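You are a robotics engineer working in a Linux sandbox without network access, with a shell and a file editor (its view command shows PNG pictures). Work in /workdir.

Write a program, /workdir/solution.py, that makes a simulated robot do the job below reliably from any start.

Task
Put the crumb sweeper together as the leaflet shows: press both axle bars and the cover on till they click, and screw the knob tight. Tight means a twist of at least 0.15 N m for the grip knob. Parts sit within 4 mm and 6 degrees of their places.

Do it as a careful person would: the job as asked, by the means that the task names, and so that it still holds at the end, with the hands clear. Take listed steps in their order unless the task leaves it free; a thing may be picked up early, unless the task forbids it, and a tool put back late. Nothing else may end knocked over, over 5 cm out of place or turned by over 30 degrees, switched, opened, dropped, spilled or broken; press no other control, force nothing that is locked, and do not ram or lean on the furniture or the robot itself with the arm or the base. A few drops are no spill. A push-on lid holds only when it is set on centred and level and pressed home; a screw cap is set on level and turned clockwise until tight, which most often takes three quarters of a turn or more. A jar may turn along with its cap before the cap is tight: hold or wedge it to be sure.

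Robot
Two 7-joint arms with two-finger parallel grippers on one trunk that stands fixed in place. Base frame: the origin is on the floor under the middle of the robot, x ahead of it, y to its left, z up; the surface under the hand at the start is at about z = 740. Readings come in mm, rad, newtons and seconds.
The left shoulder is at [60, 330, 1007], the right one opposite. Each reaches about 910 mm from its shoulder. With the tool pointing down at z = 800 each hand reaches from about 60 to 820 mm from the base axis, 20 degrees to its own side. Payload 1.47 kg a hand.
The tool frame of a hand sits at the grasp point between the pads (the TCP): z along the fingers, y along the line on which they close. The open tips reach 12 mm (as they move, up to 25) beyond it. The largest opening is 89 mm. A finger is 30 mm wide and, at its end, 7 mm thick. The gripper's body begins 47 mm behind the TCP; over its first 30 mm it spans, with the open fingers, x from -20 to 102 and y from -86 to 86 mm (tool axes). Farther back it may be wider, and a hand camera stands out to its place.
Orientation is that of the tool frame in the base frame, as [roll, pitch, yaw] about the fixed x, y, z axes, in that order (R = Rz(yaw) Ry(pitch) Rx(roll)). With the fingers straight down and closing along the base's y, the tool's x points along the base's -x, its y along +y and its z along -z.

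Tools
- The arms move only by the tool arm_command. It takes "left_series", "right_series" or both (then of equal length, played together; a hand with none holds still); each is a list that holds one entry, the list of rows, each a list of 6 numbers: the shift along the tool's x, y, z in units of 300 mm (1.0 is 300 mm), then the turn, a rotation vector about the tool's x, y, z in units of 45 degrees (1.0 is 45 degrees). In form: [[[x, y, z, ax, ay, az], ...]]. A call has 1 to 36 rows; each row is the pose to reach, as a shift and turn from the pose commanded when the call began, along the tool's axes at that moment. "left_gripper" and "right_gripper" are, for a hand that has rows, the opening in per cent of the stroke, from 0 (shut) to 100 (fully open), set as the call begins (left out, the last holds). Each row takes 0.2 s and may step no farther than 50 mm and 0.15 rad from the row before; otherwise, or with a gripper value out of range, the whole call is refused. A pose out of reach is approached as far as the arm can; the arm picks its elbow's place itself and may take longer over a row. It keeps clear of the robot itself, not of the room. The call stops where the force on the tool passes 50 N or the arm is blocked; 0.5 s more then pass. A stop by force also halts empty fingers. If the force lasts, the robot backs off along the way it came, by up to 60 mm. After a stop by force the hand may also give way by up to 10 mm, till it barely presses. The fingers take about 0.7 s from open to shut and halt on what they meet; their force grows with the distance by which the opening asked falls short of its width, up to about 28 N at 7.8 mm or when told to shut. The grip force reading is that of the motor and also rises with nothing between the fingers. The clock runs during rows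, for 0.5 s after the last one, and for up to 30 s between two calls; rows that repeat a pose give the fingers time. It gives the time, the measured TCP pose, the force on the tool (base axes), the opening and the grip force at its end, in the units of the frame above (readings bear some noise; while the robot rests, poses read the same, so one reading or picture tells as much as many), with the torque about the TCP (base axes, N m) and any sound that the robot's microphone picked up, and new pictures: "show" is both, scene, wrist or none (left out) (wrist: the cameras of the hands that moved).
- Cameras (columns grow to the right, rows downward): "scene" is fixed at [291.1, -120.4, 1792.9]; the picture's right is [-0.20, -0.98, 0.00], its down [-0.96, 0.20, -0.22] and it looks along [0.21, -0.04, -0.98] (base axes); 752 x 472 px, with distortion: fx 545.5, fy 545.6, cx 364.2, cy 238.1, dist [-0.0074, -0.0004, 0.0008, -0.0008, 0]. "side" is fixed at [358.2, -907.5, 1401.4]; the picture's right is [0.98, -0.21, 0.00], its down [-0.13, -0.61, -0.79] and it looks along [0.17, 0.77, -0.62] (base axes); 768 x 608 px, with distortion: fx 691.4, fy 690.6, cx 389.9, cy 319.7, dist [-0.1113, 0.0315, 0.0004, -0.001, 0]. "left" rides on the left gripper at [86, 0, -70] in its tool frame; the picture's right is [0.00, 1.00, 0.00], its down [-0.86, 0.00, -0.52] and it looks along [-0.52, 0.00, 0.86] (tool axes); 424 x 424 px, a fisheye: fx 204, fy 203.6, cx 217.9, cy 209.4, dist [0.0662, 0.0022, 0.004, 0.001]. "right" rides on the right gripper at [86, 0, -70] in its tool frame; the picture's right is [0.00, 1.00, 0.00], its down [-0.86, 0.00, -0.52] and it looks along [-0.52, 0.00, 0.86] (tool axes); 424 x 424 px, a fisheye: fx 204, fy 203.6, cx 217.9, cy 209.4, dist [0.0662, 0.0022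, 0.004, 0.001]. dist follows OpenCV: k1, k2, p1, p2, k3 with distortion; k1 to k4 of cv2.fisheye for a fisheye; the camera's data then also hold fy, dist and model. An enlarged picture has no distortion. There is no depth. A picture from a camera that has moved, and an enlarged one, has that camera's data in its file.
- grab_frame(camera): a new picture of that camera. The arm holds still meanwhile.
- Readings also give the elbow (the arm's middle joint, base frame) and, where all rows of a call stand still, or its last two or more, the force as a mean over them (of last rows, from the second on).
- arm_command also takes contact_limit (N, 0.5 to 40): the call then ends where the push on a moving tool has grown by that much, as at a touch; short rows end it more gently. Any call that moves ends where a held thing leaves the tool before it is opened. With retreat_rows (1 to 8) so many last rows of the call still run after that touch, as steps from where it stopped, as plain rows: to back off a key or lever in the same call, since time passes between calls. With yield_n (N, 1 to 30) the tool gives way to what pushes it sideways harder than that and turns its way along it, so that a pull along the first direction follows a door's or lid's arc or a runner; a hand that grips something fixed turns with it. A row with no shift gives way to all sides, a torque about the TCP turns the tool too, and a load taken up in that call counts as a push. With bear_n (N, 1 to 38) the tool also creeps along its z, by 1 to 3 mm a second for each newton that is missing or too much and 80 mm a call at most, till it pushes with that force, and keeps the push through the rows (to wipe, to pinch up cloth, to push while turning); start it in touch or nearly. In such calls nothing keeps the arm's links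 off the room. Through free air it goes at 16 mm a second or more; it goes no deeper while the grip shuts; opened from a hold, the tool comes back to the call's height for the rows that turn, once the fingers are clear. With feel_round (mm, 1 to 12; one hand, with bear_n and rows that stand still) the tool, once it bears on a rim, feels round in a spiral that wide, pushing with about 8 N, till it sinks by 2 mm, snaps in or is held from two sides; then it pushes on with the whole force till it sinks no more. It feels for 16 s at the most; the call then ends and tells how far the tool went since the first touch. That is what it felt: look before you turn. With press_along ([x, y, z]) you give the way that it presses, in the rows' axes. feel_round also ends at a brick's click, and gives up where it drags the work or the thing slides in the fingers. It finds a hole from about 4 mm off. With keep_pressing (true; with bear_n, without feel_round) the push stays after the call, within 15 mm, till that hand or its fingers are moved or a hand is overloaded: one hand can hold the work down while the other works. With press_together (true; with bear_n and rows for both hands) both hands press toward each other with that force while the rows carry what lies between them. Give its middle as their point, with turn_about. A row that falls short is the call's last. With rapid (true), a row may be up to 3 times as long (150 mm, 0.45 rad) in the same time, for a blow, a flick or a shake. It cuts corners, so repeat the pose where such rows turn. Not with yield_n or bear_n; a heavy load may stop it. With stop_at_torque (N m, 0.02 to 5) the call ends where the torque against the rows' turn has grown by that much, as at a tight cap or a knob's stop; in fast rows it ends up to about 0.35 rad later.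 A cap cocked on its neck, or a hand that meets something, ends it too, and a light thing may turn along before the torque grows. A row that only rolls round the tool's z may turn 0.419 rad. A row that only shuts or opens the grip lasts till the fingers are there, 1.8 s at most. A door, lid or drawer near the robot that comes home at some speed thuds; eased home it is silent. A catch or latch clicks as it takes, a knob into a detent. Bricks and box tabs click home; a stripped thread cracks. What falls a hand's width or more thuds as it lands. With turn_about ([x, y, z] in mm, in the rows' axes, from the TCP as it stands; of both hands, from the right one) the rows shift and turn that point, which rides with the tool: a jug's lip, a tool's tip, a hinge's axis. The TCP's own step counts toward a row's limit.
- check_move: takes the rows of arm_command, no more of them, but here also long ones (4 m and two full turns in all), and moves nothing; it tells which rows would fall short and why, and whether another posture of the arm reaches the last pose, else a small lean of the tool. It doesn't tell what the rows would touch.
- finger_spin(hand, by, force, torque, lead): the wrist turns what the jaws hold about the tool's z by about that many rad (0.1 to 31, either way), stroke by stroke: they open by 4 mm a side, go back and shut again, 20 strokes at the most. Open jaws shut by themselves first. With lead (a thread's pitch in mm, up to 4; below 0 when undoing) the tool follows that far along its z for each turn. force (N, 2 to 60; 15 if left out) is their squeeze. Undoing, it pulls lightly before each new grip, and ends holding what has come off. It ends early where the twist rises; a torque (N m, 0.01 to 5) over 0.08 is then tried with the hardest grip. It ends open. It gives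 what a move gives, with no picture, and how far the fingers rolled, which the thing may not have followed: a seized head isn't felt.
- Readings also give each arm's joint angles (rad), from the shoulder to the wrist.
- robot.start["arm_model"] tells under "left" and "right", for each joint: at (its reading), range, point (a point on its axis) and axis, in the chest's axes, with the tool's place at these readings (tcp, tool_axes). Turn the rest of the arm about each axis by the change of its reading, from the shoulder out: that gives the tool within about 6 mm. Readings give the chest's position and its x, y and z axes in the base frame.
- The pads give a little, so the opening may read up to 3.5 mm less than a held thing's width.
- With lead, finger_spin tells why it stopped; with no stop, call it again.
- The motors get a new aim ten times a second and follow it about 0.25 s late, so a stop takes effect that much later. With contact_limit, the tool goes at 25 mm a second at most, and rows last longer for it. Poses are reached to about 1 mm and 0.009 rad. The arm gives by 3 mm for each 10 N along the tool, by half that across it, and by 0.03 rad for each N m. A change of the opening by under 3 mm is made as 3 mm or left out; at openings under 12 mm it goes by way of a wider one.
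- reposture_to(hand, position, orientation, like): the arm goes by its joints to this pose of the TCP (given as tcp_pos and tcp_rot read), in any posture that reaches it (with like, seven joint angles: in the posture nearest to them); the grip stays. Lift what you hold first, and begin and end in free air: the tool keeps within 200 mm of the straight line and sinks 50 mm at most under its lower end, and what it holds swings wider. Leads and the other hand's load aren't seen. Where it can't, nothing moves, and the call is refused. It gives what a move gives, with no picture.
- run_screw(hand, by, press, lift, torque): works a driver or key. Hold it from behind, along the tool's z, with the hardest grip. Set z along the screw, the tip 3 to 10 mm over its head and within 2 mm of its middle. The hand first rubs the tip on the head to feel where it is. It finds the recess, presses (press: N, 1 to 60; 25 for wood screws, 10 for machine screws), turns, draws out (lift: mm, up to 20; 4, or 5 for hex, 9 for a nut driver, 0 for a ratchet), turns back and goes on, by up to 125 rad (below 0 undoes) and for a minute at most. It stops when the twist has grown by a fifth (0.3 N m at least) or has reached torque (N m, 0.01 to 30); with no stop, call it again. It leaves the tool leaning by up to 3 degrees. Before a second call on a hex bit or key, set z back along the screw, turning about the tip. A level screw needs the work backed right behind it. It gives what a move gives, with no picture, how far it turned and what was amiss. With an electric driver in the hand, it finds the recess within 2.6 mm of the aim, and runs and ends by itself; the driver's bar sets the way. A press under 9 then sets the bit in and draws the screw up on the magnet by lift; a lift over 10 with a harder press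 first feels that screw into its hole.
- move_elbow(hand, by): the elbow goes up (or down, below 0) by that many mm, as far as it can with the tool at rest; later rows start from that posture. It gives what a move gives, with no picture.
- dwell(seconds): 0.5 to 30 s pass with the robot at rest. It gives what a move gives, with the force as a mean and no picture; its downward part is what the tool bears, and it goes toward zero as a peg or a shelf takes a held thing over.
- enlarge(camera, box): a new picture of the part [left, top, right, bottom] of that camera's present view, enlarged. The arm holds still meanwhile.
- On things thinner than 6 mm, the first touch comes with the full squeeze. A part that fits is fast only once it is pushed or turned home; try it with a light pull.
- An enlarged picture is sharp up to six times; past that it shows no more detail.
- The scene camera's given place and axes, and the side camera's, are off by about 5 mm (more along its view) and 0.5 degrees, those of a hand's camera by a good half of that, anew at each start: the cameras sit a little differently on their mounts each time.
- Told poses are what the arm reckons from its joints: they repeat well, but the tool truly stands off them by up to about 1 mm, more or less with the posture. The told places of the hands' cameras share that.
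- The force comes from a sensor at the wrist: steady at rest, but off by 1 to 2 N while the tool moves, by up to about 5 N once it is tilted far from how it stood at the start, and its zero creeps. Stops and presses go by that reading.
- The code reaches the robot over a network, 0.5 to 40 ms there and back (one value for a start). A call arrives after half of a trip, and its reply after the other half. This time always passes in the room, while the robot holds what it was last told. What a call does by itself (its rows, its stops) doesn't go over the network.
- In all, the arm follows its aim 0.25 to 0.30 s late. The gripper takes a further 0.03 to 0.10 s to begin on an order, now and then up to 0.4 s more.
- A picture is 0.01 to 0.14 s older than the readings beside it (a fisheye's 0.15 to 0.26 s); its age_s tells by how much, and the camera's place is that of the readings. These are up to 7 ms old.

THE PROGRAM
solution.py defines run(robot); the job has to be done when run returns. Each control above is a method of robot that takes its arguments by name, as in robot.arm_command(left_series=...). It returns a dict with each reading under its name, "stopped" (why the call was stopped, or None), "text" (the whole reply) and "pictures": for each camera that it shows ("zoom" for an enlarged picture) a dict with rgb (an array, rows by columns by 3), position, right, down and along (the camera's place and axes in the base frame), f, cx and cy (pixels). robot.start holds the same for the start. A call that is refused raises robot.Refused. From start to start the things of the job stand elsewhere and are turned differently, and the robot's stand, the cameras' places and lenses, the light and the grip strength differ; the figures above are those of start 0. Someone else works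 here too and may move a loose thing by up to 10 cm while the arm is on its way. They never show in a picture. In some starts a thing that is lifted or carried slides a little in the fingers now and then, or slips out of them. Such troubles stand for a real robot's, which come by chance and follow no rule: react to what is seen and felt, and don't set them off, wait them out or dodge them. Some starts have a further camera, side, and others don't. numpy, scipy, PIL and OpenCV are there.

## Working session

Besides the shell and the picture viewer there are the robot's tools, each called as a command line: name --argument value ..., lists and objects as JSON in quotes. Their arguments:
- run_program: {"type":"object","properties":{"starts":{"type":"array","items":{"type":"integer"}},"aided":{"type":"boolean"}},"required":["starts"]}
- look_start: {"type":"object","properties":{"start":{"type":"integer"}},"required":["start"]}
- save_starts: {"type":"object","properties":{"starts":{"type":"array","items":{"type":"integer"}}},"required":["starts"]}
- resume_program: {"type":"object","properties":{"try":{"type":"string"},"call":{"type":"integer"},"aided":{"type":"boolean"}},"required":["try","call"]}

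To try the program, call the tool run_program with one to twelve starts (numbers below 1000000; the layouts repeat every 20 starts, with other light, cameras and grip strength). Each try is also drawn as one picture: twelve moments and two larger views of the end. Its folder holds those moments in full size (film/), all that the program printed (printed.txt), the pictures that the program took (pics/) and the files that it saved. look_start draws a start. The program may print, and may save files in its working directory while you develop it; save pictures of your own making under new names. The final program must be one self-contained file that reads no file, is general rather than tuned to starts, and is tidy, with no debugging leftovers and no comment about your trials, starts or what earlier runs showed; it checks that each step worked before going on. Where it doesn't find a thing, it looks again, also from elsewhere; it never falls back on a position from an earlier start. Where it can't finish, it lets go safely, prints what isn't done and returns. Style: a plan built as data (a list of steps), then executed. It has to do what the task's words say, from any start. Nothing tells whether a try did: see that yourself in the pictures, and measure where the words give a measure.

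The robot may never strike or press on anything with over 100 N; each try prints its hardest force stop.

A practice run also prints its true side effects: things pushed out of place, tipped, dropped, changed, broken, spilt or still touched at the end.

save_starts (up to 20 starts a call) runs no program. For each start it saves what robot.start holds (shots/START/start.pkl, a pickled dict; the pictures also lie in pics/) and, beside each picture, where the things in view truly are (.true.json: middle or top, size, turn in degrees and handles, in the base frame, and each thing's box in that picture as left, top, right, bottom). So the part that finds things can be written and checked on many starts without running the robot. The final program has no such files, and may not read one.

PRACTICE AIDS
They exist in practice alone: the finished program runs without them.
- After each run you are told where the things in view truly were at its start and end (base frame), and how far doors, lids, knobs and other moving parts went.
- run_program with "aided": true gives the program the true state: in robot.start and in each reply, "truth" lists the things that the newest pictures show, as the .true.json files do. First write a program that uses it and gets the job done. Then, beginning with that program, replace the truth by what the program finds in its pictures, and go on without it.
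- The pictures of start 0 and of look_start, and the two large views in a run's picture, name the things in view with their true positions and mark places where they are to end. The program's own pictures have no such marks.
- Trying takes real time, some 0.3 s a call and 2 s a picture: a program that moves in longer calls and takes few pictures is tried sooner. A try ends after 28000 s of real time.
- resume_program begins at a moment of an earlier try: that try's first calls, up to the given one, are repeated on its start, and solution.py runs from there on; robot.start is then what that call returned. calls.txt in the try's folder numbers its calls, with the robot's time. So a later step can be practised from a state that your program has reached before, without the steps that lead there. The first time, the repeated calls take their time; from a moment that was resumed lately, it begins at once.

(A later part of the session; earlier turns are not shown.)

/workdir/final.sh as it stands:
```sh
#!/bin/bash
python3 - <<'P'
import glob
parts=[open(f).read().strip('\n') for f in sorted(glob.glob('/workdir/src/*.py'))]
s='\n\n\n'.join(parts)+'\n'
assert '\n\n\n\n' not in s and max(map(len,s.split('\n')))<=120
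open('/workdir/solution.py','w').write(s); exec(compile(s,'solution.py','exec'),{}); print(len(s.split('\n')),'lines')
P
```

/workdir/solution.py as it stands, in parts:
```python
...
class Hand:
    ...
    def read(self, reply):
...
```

View /workdir/runs/049_start245/film.png

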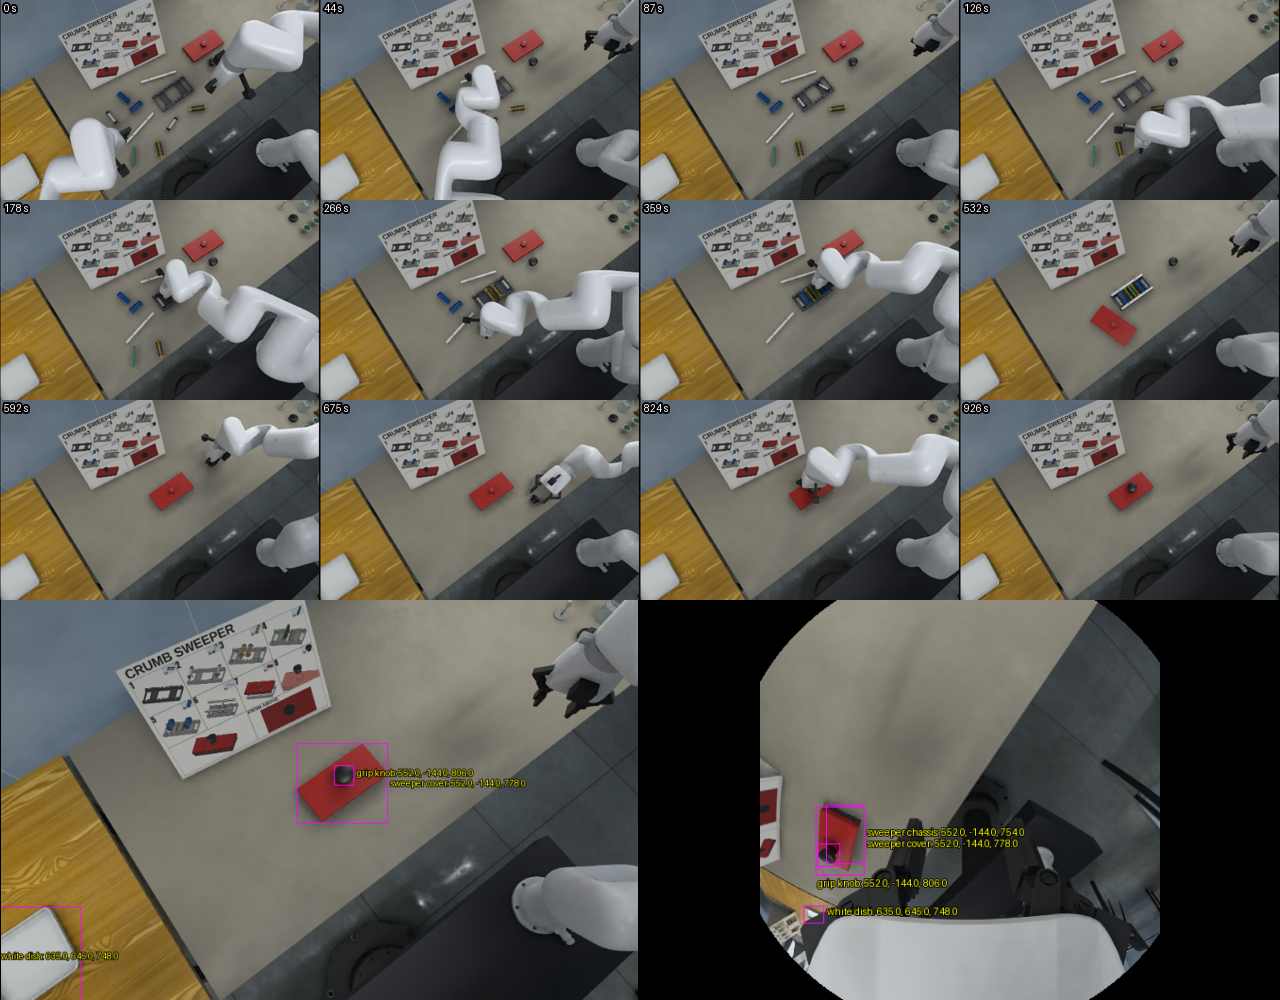

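```bash
cd /workdir && grep -B3 -A3 "SHORT [0-9][0-9][0-9]" runs/049_start250/log.txt | cut -c1-210; ./final.sh; python3 -m pyflakes solution.py 2>&1 | head; grep -nE "#" solution.py | grep -v "^\S*# ---" | cut -c1-150; grep -nE "print\(|open\(|pickle|truth" solution.py
```

```text
#242 399s rise<press_home<run r [741.60 -98.30 823.20] yaw 91.79 tilt 0.09 F [0.1 0.  0.7] T [-0.02  0.01  0.  ] o 0.0 q7 -1.23
== PICK cover right lean 0
#243 400s travel<approach<pick r [739.80 -99.60 853.60] yaw 91.67 tilt 0.09 F [ 0.1 -0.1  0.5] T [0.01 0.02 0.  ] o 51.1 q7 -1.24
SHORT 294.09252638346186 False
#244 402s travel<park<approach r [738.40 -100.70 863.50] yaw 91.67 tilt 0.09 F [0.1 0.  0.5] T [-0.02  0.02 -0.01] o 51.1 q7 -1.25
SHORT 568.2387702365969 False
#245 403s park<approach<pick r [737.40 -100.60 877.50] yaw 91.67 tilt 0.24 F [ 0.2 -0.1  0.5] T [-0.01  0.01  0.  ] o 51.1 q7 -1.25
#246 407s park<approach<pick r [380.70 -519.90 1000.10] yaw -60.10 tilt 0.12 F [ 0.1 -0.1  0.3] T [ 0.    0.   -0.01] o 51.1 q7 0.73
#247 410s travel<approach<pick r [644.00 -377.40 834.30] yaw 8.19 tilt 0.30 F [0.1 0.  0.4] T [-0.02  0.01  0.  ] o 51.1 q7 -0.40
1744 lines
python3.13: No module named pyflakes
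80:# Rough colour of each surface; only the sense of the contrast between two of them is used.
492:# Bounds of log brightness, log(red / green) and log(blue / green), each against the table's.
624:GIVE = 0.55  # how far the commanded pose lies beyond the real one, per newton of push
631:OPEN_LANE = 500.0  # an x at which the hand passes well in front of the leaflet
1056:        hand.play([hand.aim] * 2)  # the fingers may still be closing
1347:            bench.overturned = BAR  # a bar looks the same upside down, but does not click that way
1433:# A part that has rolled over is turned back by its ends: their span, and how far in the fingers may go.
1622:        # The hand has to lean across the line of the forearm, or the wrist would pass through straight.
1662:# seat: the part's pose in the chassis's axes. entry: how far over it the part is still free.
1663:# home: how near to it the part must sink. slack: how far it is lifted to free the fingers.
1735:            print(f"{wording(step)}: {trouble}")
1743:    print("Not done: " + ", ".join(left) if left else "The sweeper is put together and its knob is tight.")
```

```bash
cd /workdir && python3 - <<'E'
import ast,re,builtins,collections
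s=open('solution.py').read(); t=ast.parse(s)
defs=set(); loads=collections.Counter()
for n in ast.walk(t):
    if isinstance(n,(ast.FunctionDef,ast.ClassDef)): defs.add(n.name)
    if isinstance(n,ast.Name) and isinstance(n.ctx,ast.Load): loads[n.id]+=1
    if isinstance(n,ast.Attribute) and isinstance(n.ctx,ast.Load): loads[n.attr]+=1
for n in t.body:
    if isinstance(n,ast.Assign):
        for x in ast.walk(n):
            if isinstance(x,ast.Name) and isinstance(x.ctx,ast.Store): defs.add(x.id)
    if isinstance(n,(ast.Import,ast.ImportFrom)): defs|={a.asname or a.name for a in n.names}
print('unused',[d for d in defs if not loads[d] and not d.startswith('__')])
stores={n.id for n in ast.walk(t) if isinstance(n,ast.Name) and isinstance(n.ctx,ast.Store)}|{a.arg for n in ast.walk(t) if isinstance(n,ast.arguments) for a in n.args+n.kwonlyargs+[x for x in (n.vararg,n.kwarg) if x]}|{n.name for n in ast.walk(t) if isinstance(n,ast.ExceptHandler)}
print('undefined',{n.id for n in ast.walk(t) if isinstance(n,ast.Name) and n.id not in defs|stores and not hasattr(builtins,n.id)})
for f in ast.walk(t):
    if isinstance(f,ast.FunctionDef):
        used={n.id for n in ast.walk(f) if isinstance(n,ast.Name) and isinstance(n.ctx,ast.Load)}
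        un=[a.arg for a in f.args.args if a.arg not in used and a.arg!='self']+[n.id for n in ast.walk(f) if isinstance(n,ast.Name) and isinstance(n.ctx,ast.Store) and n.id not in used and n.id!='_']
        if un: print(f.name,un)
E
cp solution.py final_v7.py; cp -r src src_v7; md5sum solution.py
```

```text
unused []
undefined set()
find_chassis ['step']
ef6a9e4e9a53cb83d11de4ab02b57f75  solution.py
```

run_program --starts '[255,256,257,258,259,260,261,262,264,265,270,283]'

```text
start 255: the program ran to its end; ended at 550 s after 355 calls; force stops 0; side effects: none; picture: runs/050_start255/film.png
truly, at the start (base frame, mm): sweeper chassis middle [481.0, -105.0, 754.0], turned -91.0 degrees; wheel axle middle [399.0, 52.0, 749.0], turned 26.0 degrees; brush roller middle [658.0, 142.0, 752.0], turned -18.0 degrees; crumb pan middle [604.0, 39.0, 752.0], turned -6.0 degrees; wheel axle middle [555.0, 136.0, 749.0], turned 141.0 degrees; brush roller middle [309.0, 65.0, 752.0], turned -10.0 degrees; crumb pan middle [642.0, -88.0, 752.0], turned -98.0 degrees; brush comb middle [467.0, 179.0, 751.0], turned 159.0 degrees; axle bar middle [399.0, -131.0, 745.0], turned -93.0 degrees; axle bar middle [331.0, -180.0, 745.0], turned -90.0 degrees; sweeper cover middle [559.0, -360.0, 762.0], turned -24.0 degrees; grip knob middle [637.0, -191.0, 757.0], turned 107.0 degrees
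truly, at the end (base frame, mm): sweeper chassis middle [489.0, -101.0, 754.0], turned -89.0 degrees; wheel axle middle [489.0, -24.0, 749.0], turned 91.0 degrees; brush roller middle [489.0, -120.0, 752.0], turned -89.0 degrees; crumb pan middle [489.0, -53.0, 755.0], turned 91.0 degrees; wheel axle middle [490.0, -178.0, 749.0], turned 91.0 degrees; brush roller middle [489.0, -82.0, 752.0], turned 91.0 degrees; crumb pan middle [490.0, -151.0, 755.0], turned -89.0 degrees; brush comb middle [490.0, -101.0, 758.0], turned 91.0 degrees; axle bar middle [448.0, -102.0, 765.0], turned -89.0 degrees; axle bar middle [530.0, -100.0, 765.0], turned -89.0 degrees; sweeper cover middle [489.0, -101.0, 778.0], turned -89.0 degrees; grip knob middle [489.0, -101.0, 806.0], turned 160.0 degrees; white dish middle [585.0, 645.0, 748.0], turned -90.0 degrees; soy sauce cruet middle [420.0, 800.0, 783.0], turned -90.0 degrees; vinegar cruet middle [510.0, 795.0, 783.0], turned -90.0 degrees
The sweeper is put together and its knob is tight.

start 256: the program ran to its end; ended at 595 s after 378 calls; force stops 0; side effects: none; picture: runs/050_start256/film.png
truly, at the start (base frame, mm): sweeper chassis middle [574.0, 1.0, 754.0], turned 162.0 degrees; wheel axle middle [264.0, -39.0, 749.0], turned 41.0 degrees; brush roller middle [503.0, 110.0, 752.0], turned -86.0 degrees; crumb pan middle [436.0, 294.0, 752.0], turned -113.0 degrees; wheel axle middle [540.0, 323.0, 749.0], turned 28.0 degrees; brush roller middle [657.0, 249.0, 752.0], turned -35.0 degrees; crumb pan middle [400.0, 72.0, 752.0], turned -96.0 degrees; brush comb middle [369.0, 144.0, 751.0], turned -94.0 degrees; axle bar middle [331.0, -20.0, 745.0], turned -90.0 degrees; axle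 bar middle [392.0, -110.0, 745.0], turned -101.0 degrees; sweeper cover middle [556.0, -220.0, 762.0], turned 139.0 degrees; grip knob middle [358.0, -373.0, 757.0], turned 23.0 degrees; leaflet middle [802.0, -90.0, 873.0], turned -89.0 degrees
truly, at the end (base frame, mm): sweeper chassis middle [581.0, 1.0, 754.0], turned 161.0 degrees; wheel axle middle [508.0, 25.0, 749.0], turned -19.0 degrees; brush roller middle [563.0, 7.0, 752.0], turned 161.0 degrees; crumb pan middle [534.0, 16.0, 755.0], turned 161.0 degrees; wheel axle middle [655.0, -24.0, 749.0], turned -19.0 degrees; brush roller middle [599.0, -5.0, 752.0], turned 161.0 degrees; crumb pan middle [628.0, -16.0, 755.0], turned 161.0 degrees; brush comb middle [581.0, 0.0, 758.0], turned 161.0 degrees; axle bar middle [568.0, -38.0, 765.0], turned -19.0 degrees; axle bar middle [595.0, 40.0, 765.0], turned -19.0 degrees; sweeper cover middle [581.0, 1.0, 778.0], turned 161.0 degrees; grip knob middle [581.0, 1.0, 806.0], turned 58.0 degrees; white dish middle [535.0, 745.0, 748.0], turned -90.0 degrees; toothpick pot middle [330.0, 815.0, 770.0], turned -90.0 degrees; tasting cup middle [305.0, -840.0, 757.0], turned -90.0 degrees; funnel lid middle [395.0, -850.0, 748.0], turned -90.0 degrees
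The sweeper is put together and its knob is tight.

start 257: the program ran to its end; ended at 608 s after 391 calls; force stops 0; side effects: none; picture: runs/050_start257/film.png
truly, at the start (base frame, mm): sweeper chassis middle [419.0, -79.0, 754.0], turned 0.0 degrees; wheel axle middle [369.0, 9.0, 749.0], turned -97.0 degrees; brush roller middle [632.0, -83.0, 752.0], turned -81.0 degrees; crumb pan middle [669.0, 186.0, 752.0], turned -123.0 degrees; wheel axle middle [320.0, 115.0, 749.0], turned 169.0 degrees; brush roller middle [501.0, 63.0, 752.0], turned -122.0 degrees; crumb pan middle [612.0, 60.0, 752.0], turned -91.0 degrees; brush comb middle [403.0, 204.0, 751.0], turned 107.0 degrees; axle bar middle [440.0, -294.0, 745.0], turned 45.0 degrees; axle bar middle [298.0, -82.0, 745.0], turned 91.0 degrees; sweeper cover middle [630.0, -405.0, 762.0], turned -98.0 degrees; grip knob middle [551.0, -219.0, 757.0], turned -168.0 degrees
truly, at the end (base frame, mm): sweeper chassis middle [427.0, -79.0, 754.0], turned 3.0 degrees; wheel axle middle [504.0, -76.0, 749.0], turned -177.0 degrees; brush roller middle [408.0, -81.0, 752.0], turned 3.0 degrees; crumb pan middle [377.0, -82.0, 755.0], turned -177.0 degrees; wheel axle middle [349.0, -84.0, 749.0], turned -177.0 degrees; brush roller middle [445.0, -79.0, 752.0], turned -177.0 degrees; crumb pan middle [477.0, -77.0, 755.0], turned 3.0 degrees; brush comb middle [426.0, -80.0, 758.0], turned -177.0 degrees; axle bar middle [429.0, -120.0, 765.0], turned 2.0 degrees; axle bar middle [425.0, -38.0, 765.0], turned -177.0 degrees; sweeper cover middle [427.0, -79.0, 778.0], turned 3.0 degrees; grip knob middle [427.0, -79.0, 806.0], turned -115.0 degrees; toothpick pot middle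 [380.0, 715.0, 770.0], turned -90.0 degrees; white dish middle [585.0, 645.0, 748.0], turned -90.0 degrees; vinegar cruet middle [510.0, 795.0, 783.0], turned -90.0 degrees
put in the brush roller: the brush roller has slipped
The sweeper is put together and its knob is tight.

start 258: the program ran to its end; ended at 565 s after 363 calls; force stops 0; side effects: none; picture: runs/050_start258/film.png
truly, at the start (base frame, mm): sweeper chassis middle [588.0, -9.0, 754.0], turned 90.0 degrees; wheel axle middle [515.0, 367.0, 749.0], turned -129.0 degrees; brush roller middle [627.0, 151.0, 752.0], turned 69.0 degrees; crumb pan middle [344.0, 191.0, 752.0], turned -25.0 degrees; wheel axle middle [417.0, 270.0, 749.0], turned -90.0 degrees; brush roller middle [627.0, 253.0, 752.0], turned -25.0 degrees; crumb pan middle [402.0, 86.0, 752.0], turned -56.0 degrees; brush comb middle [518.0, 136.0, 751.0], turned -2.0 degrees; axle bar middle [399.0, -101.0, 745.0], turned -91.0 degrees; axle bar middle [317.0, -74.0, 745.0], turned 97.0 degrees; sweeper cover middle [572.0, -242.0, 762.0], turned 10.0 degrees; grip knob middle [487.0, 20.0, 757.0], turned 122.0 degrees
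truly, at the end (base frame, mm): sweeper chassis middle [595.0, -6.0, 754.0], turned 93.0 degrees; wheel axle middle [599.0, -83.0, 749.0], turned -87.0 degrees; brush roller middle [595.0, 14.0, 752.0], turned 93.0 degrees; crumb pan middle [597.0, -55.0, 755.0], turned 92.0 degrees; wheel axle middle [592.0, 71.0, 749.0], turned -87.0 degrees; brush roller middle [596.0, -25.0, 752.0], turned -87.0 degrees; crumb pan middle [593.0, 44.0, 755.0], turned -87.0 degrees; brush comb middle [595.0, -6.0, 758.0], turned 93.0 degrees; axle bar middle [636.0, -4.0, 765.0], turned -87.0 degrees; axle bar middle [554.0, -8.0, 765.0], turned 92.0 degrees; sweeper cover middle [595.0, -6.0, 778.0], turned 93.0 degrees; grip knob middle [595.0, -6.0, 806.0], turned 132.0 degrees; tasting cup middle [355.0, -790.0, 757.0], turned -90.0 degrees; funnel lid middle [445.0, -800.0, 748.0], turned -90.0 degrees; filter disc middle [540.0, -805.0, 767.0], turned -90.0 degrees; toothpick pot middle [380.0, 865.0, 770.0], turned -90.0 degrees
The sweeper is put together and its knob is tight.

start 259: the program ran to its end; ended at 600 s after 386 calls; force stops 1, the hardest at 50 N; side effects: none; picture: runs/050_start259/film.png
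truly, at the start (base frame, mm): sweeper chassis middle [564.0, -151.0, 754.0], turned 90.0 degrees; wheel axle middle [256.0, 107.0, 749.0], turned -1.0 degrees; brush roller middle [603.0, 15.0, 752.0], turned -29.0 degrees; crumb pan middle [694.0, 156.0, 752.0], turned 65.0 degrees; wheel axle middle [515.0, 77.0, 749.0], turned 157.0 degrees; brush roller middle [424.0, 225.0, 752.0], turned 83.0 degrees; crumb pan middle [549.0, 176.0, 752.0], turned 34.0 degrees; brush comb middle [395.0, 91.0, 751.0], turned 161.0 degrees; axle bar middle [318.0, -99.0, 745.0], turned -88.0 degrees; axle bar middle [267.0, -90.0, 745.0], turned -103.0 degrees; sweeper cover middle [413.0, -155.0, 762.0], turned 97.0 degrees; grip knob middle [391.0, -372.0, 757.0], turned -2.0 degrees; leaflet middle [808.0, -110.0, 873.0], turned -93.0 degrees
truly, at the end (base frame, mm): sweeper chassis middle [575.0, -145.0, 754.0], turned 89.0 degrees; wheel axle middle [577.0, -68.0, 749.0], turned -91.0 degrees; brush roller middle [575.0, -126.0, 752.0], turned -91.0 degrees; crumb pan middle [574.0, -195.0, 755.0], turned 89.0 degrees; wheel axle middle [574.0, -222.0, 749.0], turned -91.0 degrees; brush roller middle [574.0, -164.0, 752.0], turned 89.0 degrees; crumb pan middle [576.0, -96.0, 755.0], turned 89.0 degrees; brush comb middle [575.0, -145.0, 758.0], turned 89.0 degrees; axle bar middle [616.0, -146.0, 765.0], turned -91.0 degrees; axle bar middle [534.0, -144.0, 765.0], turned -91.0 degrees; sweeper cover middle [575.0, -145.0, 778.0], turned 89.0 degrees; grip knob middle [575.0, -145.0, 806.0], turned -1.0 degrees; white dish middle [535.0, 745.0, 748.0], turned -90.0 degrees; toothpick pot middle [330.0, 815.0, 770.0], turned -90.0 degrees; tasting cup middle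 [305.0, -840.0, 757.0], turned -90.0 degrees; funnel lid middle [395.0, -850.0, 748.0], turned -90.0 degrees
put in the wheel axle: the wheel axle is not where it was
put in the wheel axle: the wheel axle is not where it was
The sweeper is put together and its knob is tight.

start 260: the program ran to its end; ended at 558 s after 365 calls; force stops 0; side effects: none; picture: runs/050_start260/film.png
truly, at the start (base frame, mm): sweeper chassis middle [493.0, -165.0, 754.0], turned -91.0 degrees; wheel axle middle [690.0, 103.0, 749.0], turned -71.0 degrees; brush roller middle [585.0, -147.0, 752.0], turned 24.0 degrees; crumb pan middle [665.0, -32.0, 752.0], turned 97.0 degrees; wheel axle middle [425.0, 76.0, 749.0], turned 136.0 degrees; brush roller middle [350.0, -64.0, 752.0], turned 148.0 degrees; crumb pan middle [471.0, -18.0, 752.0], turned 61.0 degrees; brush comb middle [436.0, 179.0, 751.0], turned 179.0 degrees; axle bar middle [397.0, -250.0, 745.0], turned -95.0 degrees; axle bar middle [673.0, -215.0, 745.0], turned -84.0 degrees; sweeper cover middle [571.0, -444.0, 762.0], turned 131.0 degrees; grip knob middle [332.0, -155.0, 757.0], turned 62.0 degrees
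truly, at the end (base frame, mm): sweeper chassis middle [503.0, -164.0, 754.0], turned -89.0 degrees; wheel axle middle [503.0, -241.0, 749.0], turned -89.0 degrees; brush roller middle [502.0, -183.0, 752.0], turned 91.0 degrees; crumb pan middle [503.0, -213.0, 755.0], turned 91.0 degrees; wheel axle middle [501.0, -87.0, 749.0], turned 91.0 degrees; brush roller middle [502.0, -145.0, 752.0], turned -89.0 degrees; crumb pan middle [502.0, -115.0, 755.0], turned 91.0 degrees; brush comb middle [502.0, -164.0, 758.0], turned 91.0 degrees; axle bar middle [462.0, -164.0, 765.0], turned -89.0 degrees; axle bar middle [544.0, -163.0, 765.0], turned -89.0 degrees; sweeper cover middle [503.0, -164.0, 778.0], turned 91.0 degrees; grip knob middle [503.0, -164.0, 806.0], turned 21.0 degrees; soy sauce cruet middle [420.0, 750.0, 783.0], turned -90.0 degrees; white dish middle [585.0, 595.0, 748.0], turned -90.0 degrees; vinegar cruet middle [510.0, 745.0, 783.0], turned -90.0 degrees
The sweeper is put together and its knob is tight.

start 261: the program ran to its end; ended at 561 s after 367 calls; force stops 0; side effects: none; picture: runs/050_start261/film.png
truly, at the start (base frame, mm): sweeper chassis middle [414.0, -49.0, 754.0], turned -71.0 degrees; wheel axle middle [458.0, 154.0, 749.0], turned 63.0 degrees; brush roller middle [295.0, 134.0, 752.0], turned -39.0 degrees; crumb pan middle [556.0, 88.0, 752.0], turned 75.0 degrees; wheel axle middle [551.0, -114.0, 749.0], turned 31.0 degrees; brush roller middle [245.0, -43.0, 752.0], turned -4.0 degrees; crumb pan middle [576.0, 221.0, 752.0], turned -24.0 degrees; brush comb middle [343.0, 217.0, 751.0], turned -96.0 degrees; axle bar middle [610.0, -135.0, 745.0], turned 85.0 degrees; axle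 bar middle [295.0, -39.0, 745.0], turned -95.0 degrees; sweeper cover middle [513.0, -357.0, 762.0], turned -42.0 degrees; grip knob middle [342.0, -320.0, 757.0], turned -69.0 degrees; leaflet middle [787.0, -133.0, 873.0], turned -91.0 degrees
truly, at the end (base frame, mm): sweeper chassis middle [418.0, -49.0, 754.0], turned -67.0 degrees; wheel axle middle [388.0, 23.0, 749.0], turned 113.0 degrees; brush roller middle [424.0, -67.0, 752.0], turned 112.0 degrees; crumb pan middle [399.0, -4.0, 755.0], turned 112.0 degrees; wheel axle middle [446.0, -121.0, 749.0], turned 113.0 degrees; brush roller middle [410.0, -31.0, 752.0], turned 113.0 degrees; crumb pan middle [436.0, -95.0, 755.0], turned -68.0 degrees; brush comb middle [417.0, -49.0, 758.0], turned -67.0 degrees; axle bar middle [455.0, -33.0, 765.0], turned 113.0 degrees; axle bar middle [380.0, -65.0, 765.0], turned -68.0 degrees; sweeper cover middle [418.0, -49.0, 778.0], turned -68.0 degrees; grip knob middle [418.0, -49.0, 806.0], turned -41.0 degrees; white dish middle [535.0, 695.0, 748.0], turned -90.0 degrees
put in the crumb pan: the crumb pan is not where it was
The sweeper is put together and its knob is tight.

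start 262: the program ran to its end; ended at 587 s after 361 calls; force stops 0; side effects: none; picture: runs/050_start262/film.png
truly, at the start (base frame, mm): sweeper chassis middle [495.0, 13.0, 754.0], turned -88.0 degrees; wheel axle middle [615.0, -41.0, 749.0], turned -54.0 degrees; brush roller middle [348.0, 329.0, 752.0], turned -109.0 degrees; crumb pan middle [631.0, 275.0, 752.0], turned -97.0 degrees; wheel axle middle [353.0, 255.0, 749.0], turned -118.0 degrees; brush roller middle [632.0, 43.0, 752.0], turned 85.0 degrees; crumb pan middle [461.0, 224.0, 752.0], turned -24.0 degrees; brush comb middle [444.0, 320.0, 751.0], turned 159.0 degrees; axle bar middle [289.0, 39.0, 745.0], turned -82.0 degrees; axle bar middle [343.0, 35.0, 745.0], turned -96.0 degrees; sweeper cover middle [498.0, -217.0, 762.0], turned 173.0 degrees; grip knob middle [323.0, -193.0, 757.0], turned -155.0 degrees; leaflet middle [802.0, 39.0, 873.0], turned -93.0 degrees
truly, at the end (base frame, mm): sweeper chassis middle [499.0, 15.0, 754.0], turned -83.0 degrees; wheel axle middle [507.0, -62.0, 749.0], turned 96.0 degrees; brush roller middle [497.0, 34.0, 752.0], turned -84.0 degrees; crumb pan middle [504.0, -35.0, 755.0], turned -83.0 degrees; wheel axle middle [491.0, 91.0, 749.0], turned -83.0 degrees; brush roller middle [501.0, -4.0, 752.0], turned -83.0 degrees; crumb pan middle [493.0, 64.0, 755.0], turned -84.0 degrees; brush comb middle [498.0, 15.0, 758.0], turned 97.0 degrees; axle bar middle [459.0, 10.0, 765.0], turned -84.0 degrees; axle bar middle [540.0, 20.0, 765.0], turned -84.0 degrees; sweeper cover middle [499.0, 15.0, 778.0], turned 97.0 degrees; grip knob middle [499.0, 15.0, 806.0], turned -141.0 degrees; tasting cup middle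 [355.0, -790.0, 757.0], turned -90.0 degrees; funnel lid middle [445.0, -800.0, 748.0], turned -90.0 degrees; filter disc middle [540.0, -805.0, 767.0], turned -90.0 degrees; tasting cup middle [355.0, -865.0, 757.0], turned -90.0 degrees
The sweeper is put together and its knob is tight.

start 264: the program ran to its end; ended at 606 s after 382 calls; force stops 0; side effects: none; picture: runs/050_start264/film.png
truly, at the start (base frame, mm): sweeper chassis middle [506.0, -28.0, 754.0], turned -111.0 degrees; wheel axle middle [482.0, 149.0, 749.0], turned -10.0 degrees; brush roller middle [370.0, -216.0, 752.0], turned 159.0 degrees; crumb pan middle [695.0, 201.0, 752.0], turned 34.0 degrees; wheel axle middle [385.0, 252.0, 749.0], turned -20.0 degrees; brush roller middle [557.0, 235.0, 752.0], turned 84.0 degrees; crumb pan middle [625.0, 126.0, 752.0], turned -17.0 degrees; brush comb middle [507.0, 356.0, 751.0], turned 50.0 degrees; axle bar middle [346.0, 13.0, 745.0], turned 93.0 degrees; axle bar middle [394.0, -20.0, 745.0], turned -81.0 degrees; sweeper cover middle [495.0, -358.0, 762.0], turned 102.0 degrees; grip knob middle [637.0, -87.0, 757.0], turned 135.0 degrees; leaflet middle [834.0, -67.0, 873.0], turned -91.0 degrees
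truly, at the end (base frame, mm): sweeper chassis middle [517.0, -25.0, 754.0], turned -109.0 degrees; wheel axle middle [542.0, 48.0, 749.0], turned -109.0 degrees; brush roller middle [522.0, -7.0, 752.0], turned 71.0 degrees; crumb pan middle [500.0, -72.0, 755.0], turned -109.0 degrees; wheel axle middle [491.0, -98.0, 749.0], turned -108.0 degrees; brush roller middle [510.0, -43.0, 752.0], turned -109.0 degrees; crumb pan middle [532.0, 21.0, 755.0], turned 71.0 degrees; brush comb middle [516.0, -25.0, 758.0], turned 71.0 degrees; axle bar middle [556.0, -39.0, 765.0], turned 71.0 degrees; axle bar middle [478.0, -12.0, 765.0], turned -109.0 degrees; sweeper cover middle [517.0, -25.0, 778.0], turned 71.0 degrees; grip knob middle [517.0, -25.0, 806.0], turned 121.0 degrees; toothpick pot middle [430.0, 815.0, 770.0], turned -90.0 degrees; tasting cup middle [405.0, -840.0, 757.0], turned -90.0 degrees; white dish middle [635.0, 745.0, 748.0], turned -90.0 degrees; funnel lid middle [495.0, -850.0, 748.0], turned -90.0 degrees
put in the brush roller: the brush roller has slipped
The sweeper is put together and its knob is tight.

start 265: the program ran to its end; ended at 572 s after 361 calls; force stops 0; side effects: none; picture: runs/050_start265/film.png
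truly, at the start (base frame, mm): sweeper chassis middle [540.0, -150.0, 754.0], turned -90.0 degrees; wheel axle middle [425.0, -53.0, 749.0], turned -162.0 degrees; brush roller middle [412.0, -196.0, 752.0], turned -28.0 degrees; crumb pan middle [662.0, 58.0, 752.0], turned 103.0 degrees; wheel axle middle [616.0, 157.0, 749.0], turned -86.0 degrees; brush roller middle [368.0, 63.0, 752.0], turned 67.0 degrees; crumb pan middle [590.0, 36.0, 752.0], turned 6.0 degrees; brush comb middle [410.0, 176.0, 751.0], turned -127.0 degrees; axle bar middle [654.0, -145.0, 745.0], turned -108.0 degrees; axle bar middle [499.0, 77.0, 745.0], turned 102.0 degrees; sweeper cover middle [658.0, -438.0, 762.0], turned -92.0 degrees; grip knob middle [553.0, -412.0, 757.0], turned -174.0 degrees
truly, at the end (base frame, mm): sweeper chassis middle [550.0, -146.0, 754.0], turned -90.0 degrees; wheel axle middle [549.0, -223.0, 749.0], turned -90.0 degrees; brush roller middle [549.0, -127.0, 752.0], turned -90.0 degrees; crumb pan middle [549.0, -196.0, 755.0], turned 90.0 degrees; wheel axle middle [550.0, -68.0, 749.0], turned -90.0 degrees; brush roller middle [549.0, -165.0, 752.0], turned 90.0 degrees; crumb pan middle [550.0, -97.0, 755.0], turned -89.0 degrees; brush comb middle [550.0, -146.0, 758.0], turned -90.0 degrees; axle bar middle [591.0, -145.0, 765.0], turned -90.0 degrees; axle bar middle [509.0, -146.0, 765.0], turned 90.0 degrees; sweeper cover middle [550.0, -146.0, 778.0], turned -90.0 degrees; grip knob middle [550.0, -146.0, 806.0], turned -165.0 degrees; white dish middle [635.0, 645.0, 748.0], turned -90.0 degrees
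put in the wheel axle: the wheel axle is not where it was
The sweeper is put together and its knob is tight.

start 270: the program ran to its end; ended at 707 s after 427 calls; force stops 0; side effects: none; picture: runs/050_start270/film.png
truly, at the start (base frame, mm): sweeper chassis middle [697.0, -101.0, 754.0], turned 92.0 degrees; wheel axle middle [512.0, -196.0, 749.0], turned -13.0 degrees; brush roller middle [764.0, 57.0, 752.0], turned -130.0 degrees; crumb pan middle [611.0, 196.0, 752.0], turned 15.0 degrees; wheel axle middle [634.0, 86.0, 749.0], turned -118.0 degrees; brush roller middle [490.0, 98.0, 752.0], turned -164.0 degrees; crumb pan middle [744.0, 182.0, 752.0], turned -139.0 degrees; brush comb middle [421.0, 156.0, 751.0], turned 24.0 degrees; axle bar middle [475.0, -6.0, 745.0], turned 158.0 degrees; axle bar middle [398.0, -207.0, 745.0], turned -79.0 degrees; sweeper cover middle [647.0, -381.0, 762.0], turned -82.0 degrees; grip knob middle [496.0, -303.0, 757.0], turned -57.0 degrees
truly, at the end (base frame, mm): sweeper chassis middle [685.0, -104.0, 754.0], turned 96.0 degrees; wheel axle middle [677.0, -28.0, 749.0], turned -84.0 degrees; brush roller middle [686.0, -123.0, 752.0], turned -84.0 degrees; crumb pan middle [690.0, -154.0, 755.0], turned 96.0 degrees; wheel axle middle [693.0, -181.0, 749.0], turned -84.0 degrees; brush roller middle [682.0, -86.0, 752.0], turned 96.0 degrees; crumb pan middle [679.0, -56.0, 755.0], turned -84.0 degrees; brush comb middle [684.0, -105.0, 758.0], turned -84.0 degrees; axle bar middle [644.0, -109.0, 765.0], turned -84.0 degrees; axle bar middle [726.0, -100.0, 765.0], turned -84.0 degrees; sweeper cover middle [685.0, -104.0, 778.0], turned -84.0 degrees; grip knob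 middle [685.0, -104.0, 806.0], turned -47.0 degrees; white dish middle [685.0, 695.0, 748.0], turned -90.0 degrees; tasting cup middle [455.0, -890.0, 757.0], turned -90.0 degrees
put in the crumb pan: the crumb pan is not where it was
put in the crumb pan: the crumb pan is not where it was
press home the axle bar: the sweeper had to be drawn nearer
The sweeper is put together and its knob is tight.

start 283: the program ran to its end; ended at 568 s after 369 calls; force stops 0; side effects: none; picture: runs/050_start283/film.png
truly, at the start (base frame, mm): sweeper chassis middle [529.0, -31.0, 754.0], turned -23.0 degrees; wheel axle middle [444.0, 115.0, 749.0], turned -111.0 degrees; brush roller middle [406.0, 213.0, 752.0], turned 38.0 degrees; crumb pan middle [701.0, 230.0, 752.0], turned 83.0 degrees; wheel axle middle [553.0, 301.0, 749.0], turned 178.0 degrees; brush roller middle [733.0, 64.0, 752.0], turned -15.0 degrees; crumb pan middle [706.0, -66.0, 752.0], turned -164.0 degrees; brush comb middle [672.0, 74.0, 751.0], turned -168.0 degrees; axle bar middle [373.0, -215.0, 745.0], turned 91.0 degrees; axle bar middle [335.0, 85.0, 745.0], turned 96.0 degrees; sweeper cover middle [553.0, -375.0, 762.0], turned 69.0 degrees; grip knob middle [596.0, -194.0, 757.0], turned 94.0 degrees
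truly, at the end (base frame, mm): sweeper chassis middle [539.0, -26.0, 754.0], turned -23.0 degrees; wheel axle middle [467.0, 4.0, 749.0], turned 157.0 degrees; brush roller middle [521.0, -19.0, 752.0], turned -23.0 degrees; crumb pan middle [494.0, -7.0, 755.0], turned -23.0 degrees; wheel axle middle [610.0, -57.0, 749.0], turned 157.0 degrees; brush roller middle [556.0, -34.0, 752.0], turned -23.0 degrees; crumb pan middle [584.0, -46.0, 755.0], turned 157.0 degrees; brush comb middle [538.0, -27.0, 758.0], turned 157.0 degrees; axle bar middle [555.0, 12.0, 765.0], turned -23.0 degrees; axle bar middle [523.0, -64.0, 765.0], turned -23.0 degrees; sweeper cover middle [539.0, -26.0, 778.0], turned 157.0 degrees; grip knob middle [539.0, -26.0, 806.0], turned 123.0 degrees; toothpick pot middle [430.0, 815.0, 770.0], turned -90.0 degrees; tasting cup middle [405.0, -840.0, 757.0], turned -90.0 degrees; white dish middle [635.0, 745.0, 748.0], turned -90.0 degrees
The sweeper is put together and its knob is tight.
```

```bash
cd /workdir && md5sum solution.py final_v7.py && python3 - <<'E'
import glob,cv2,numpy as np
ims=[]
for f in sorted(glob.glob('runs/050_*/film.png')):
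    i=cv2.imread(f); i=cv2.resize(i[600:,:640],(480,300),interpolation=cv2.INTER_AREA)
    cv2.putText(i,f.split('start')[1][:3],(5,22),0,0.8,(0,255,255),2); ims.append(i)
cv2.imwrite('v/ends50.png',np.vstack([np.hstack(ims[k:k+3]) for k in range(0,12,3)]))
E
cat runs/050_*/printed.txt | sort | uniq -c
```

```text
ef6a9e4e9a53cb83d11de4ab02b57f75  solution.py
ef6a9e4e9a53cb83d11de4ab02b57f75  final_v7.py
     12 The sweeper is put together and its knob is tight.
      1 press home the axle bar: the sweeper had to be drawn nearer
      2 put in the brush roller: the brush roller has slipped
      3 put in the crumb pan: the crumb pan is not where it was
      3 put in the wheel axle: the wheel axle is not where it was
```

View /workdir/v/ends50.png

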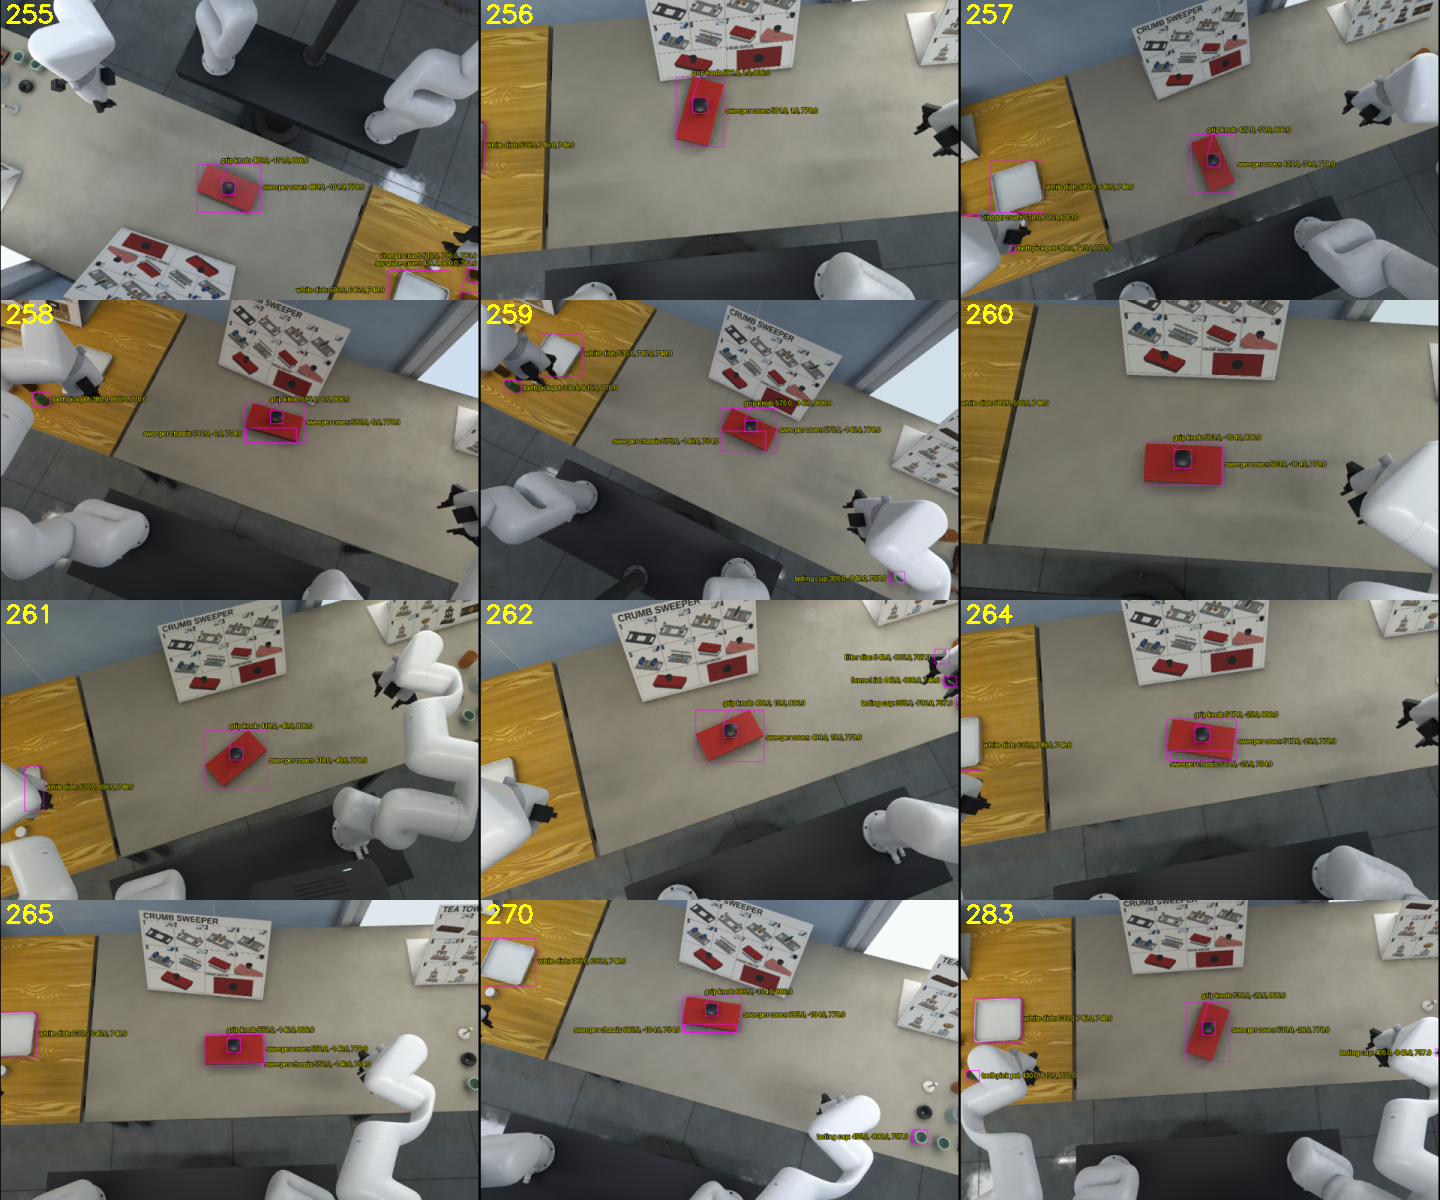

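```bash
cd /workdir && md5sum solution.py final_v7.py && python3 -c "import ast;ast.parse(open('solution.py').read());print('parses')" && grep -nE "open\(|pickle|imwrite|\.save\(|truth" solution.py | head
```

```text
ef6a9e4e9a53cb83d11de4ab02b57f75  solution.py
ef6a9e4e9a53cb83d11de4ab02b57f75  final_v7.py
parses
```

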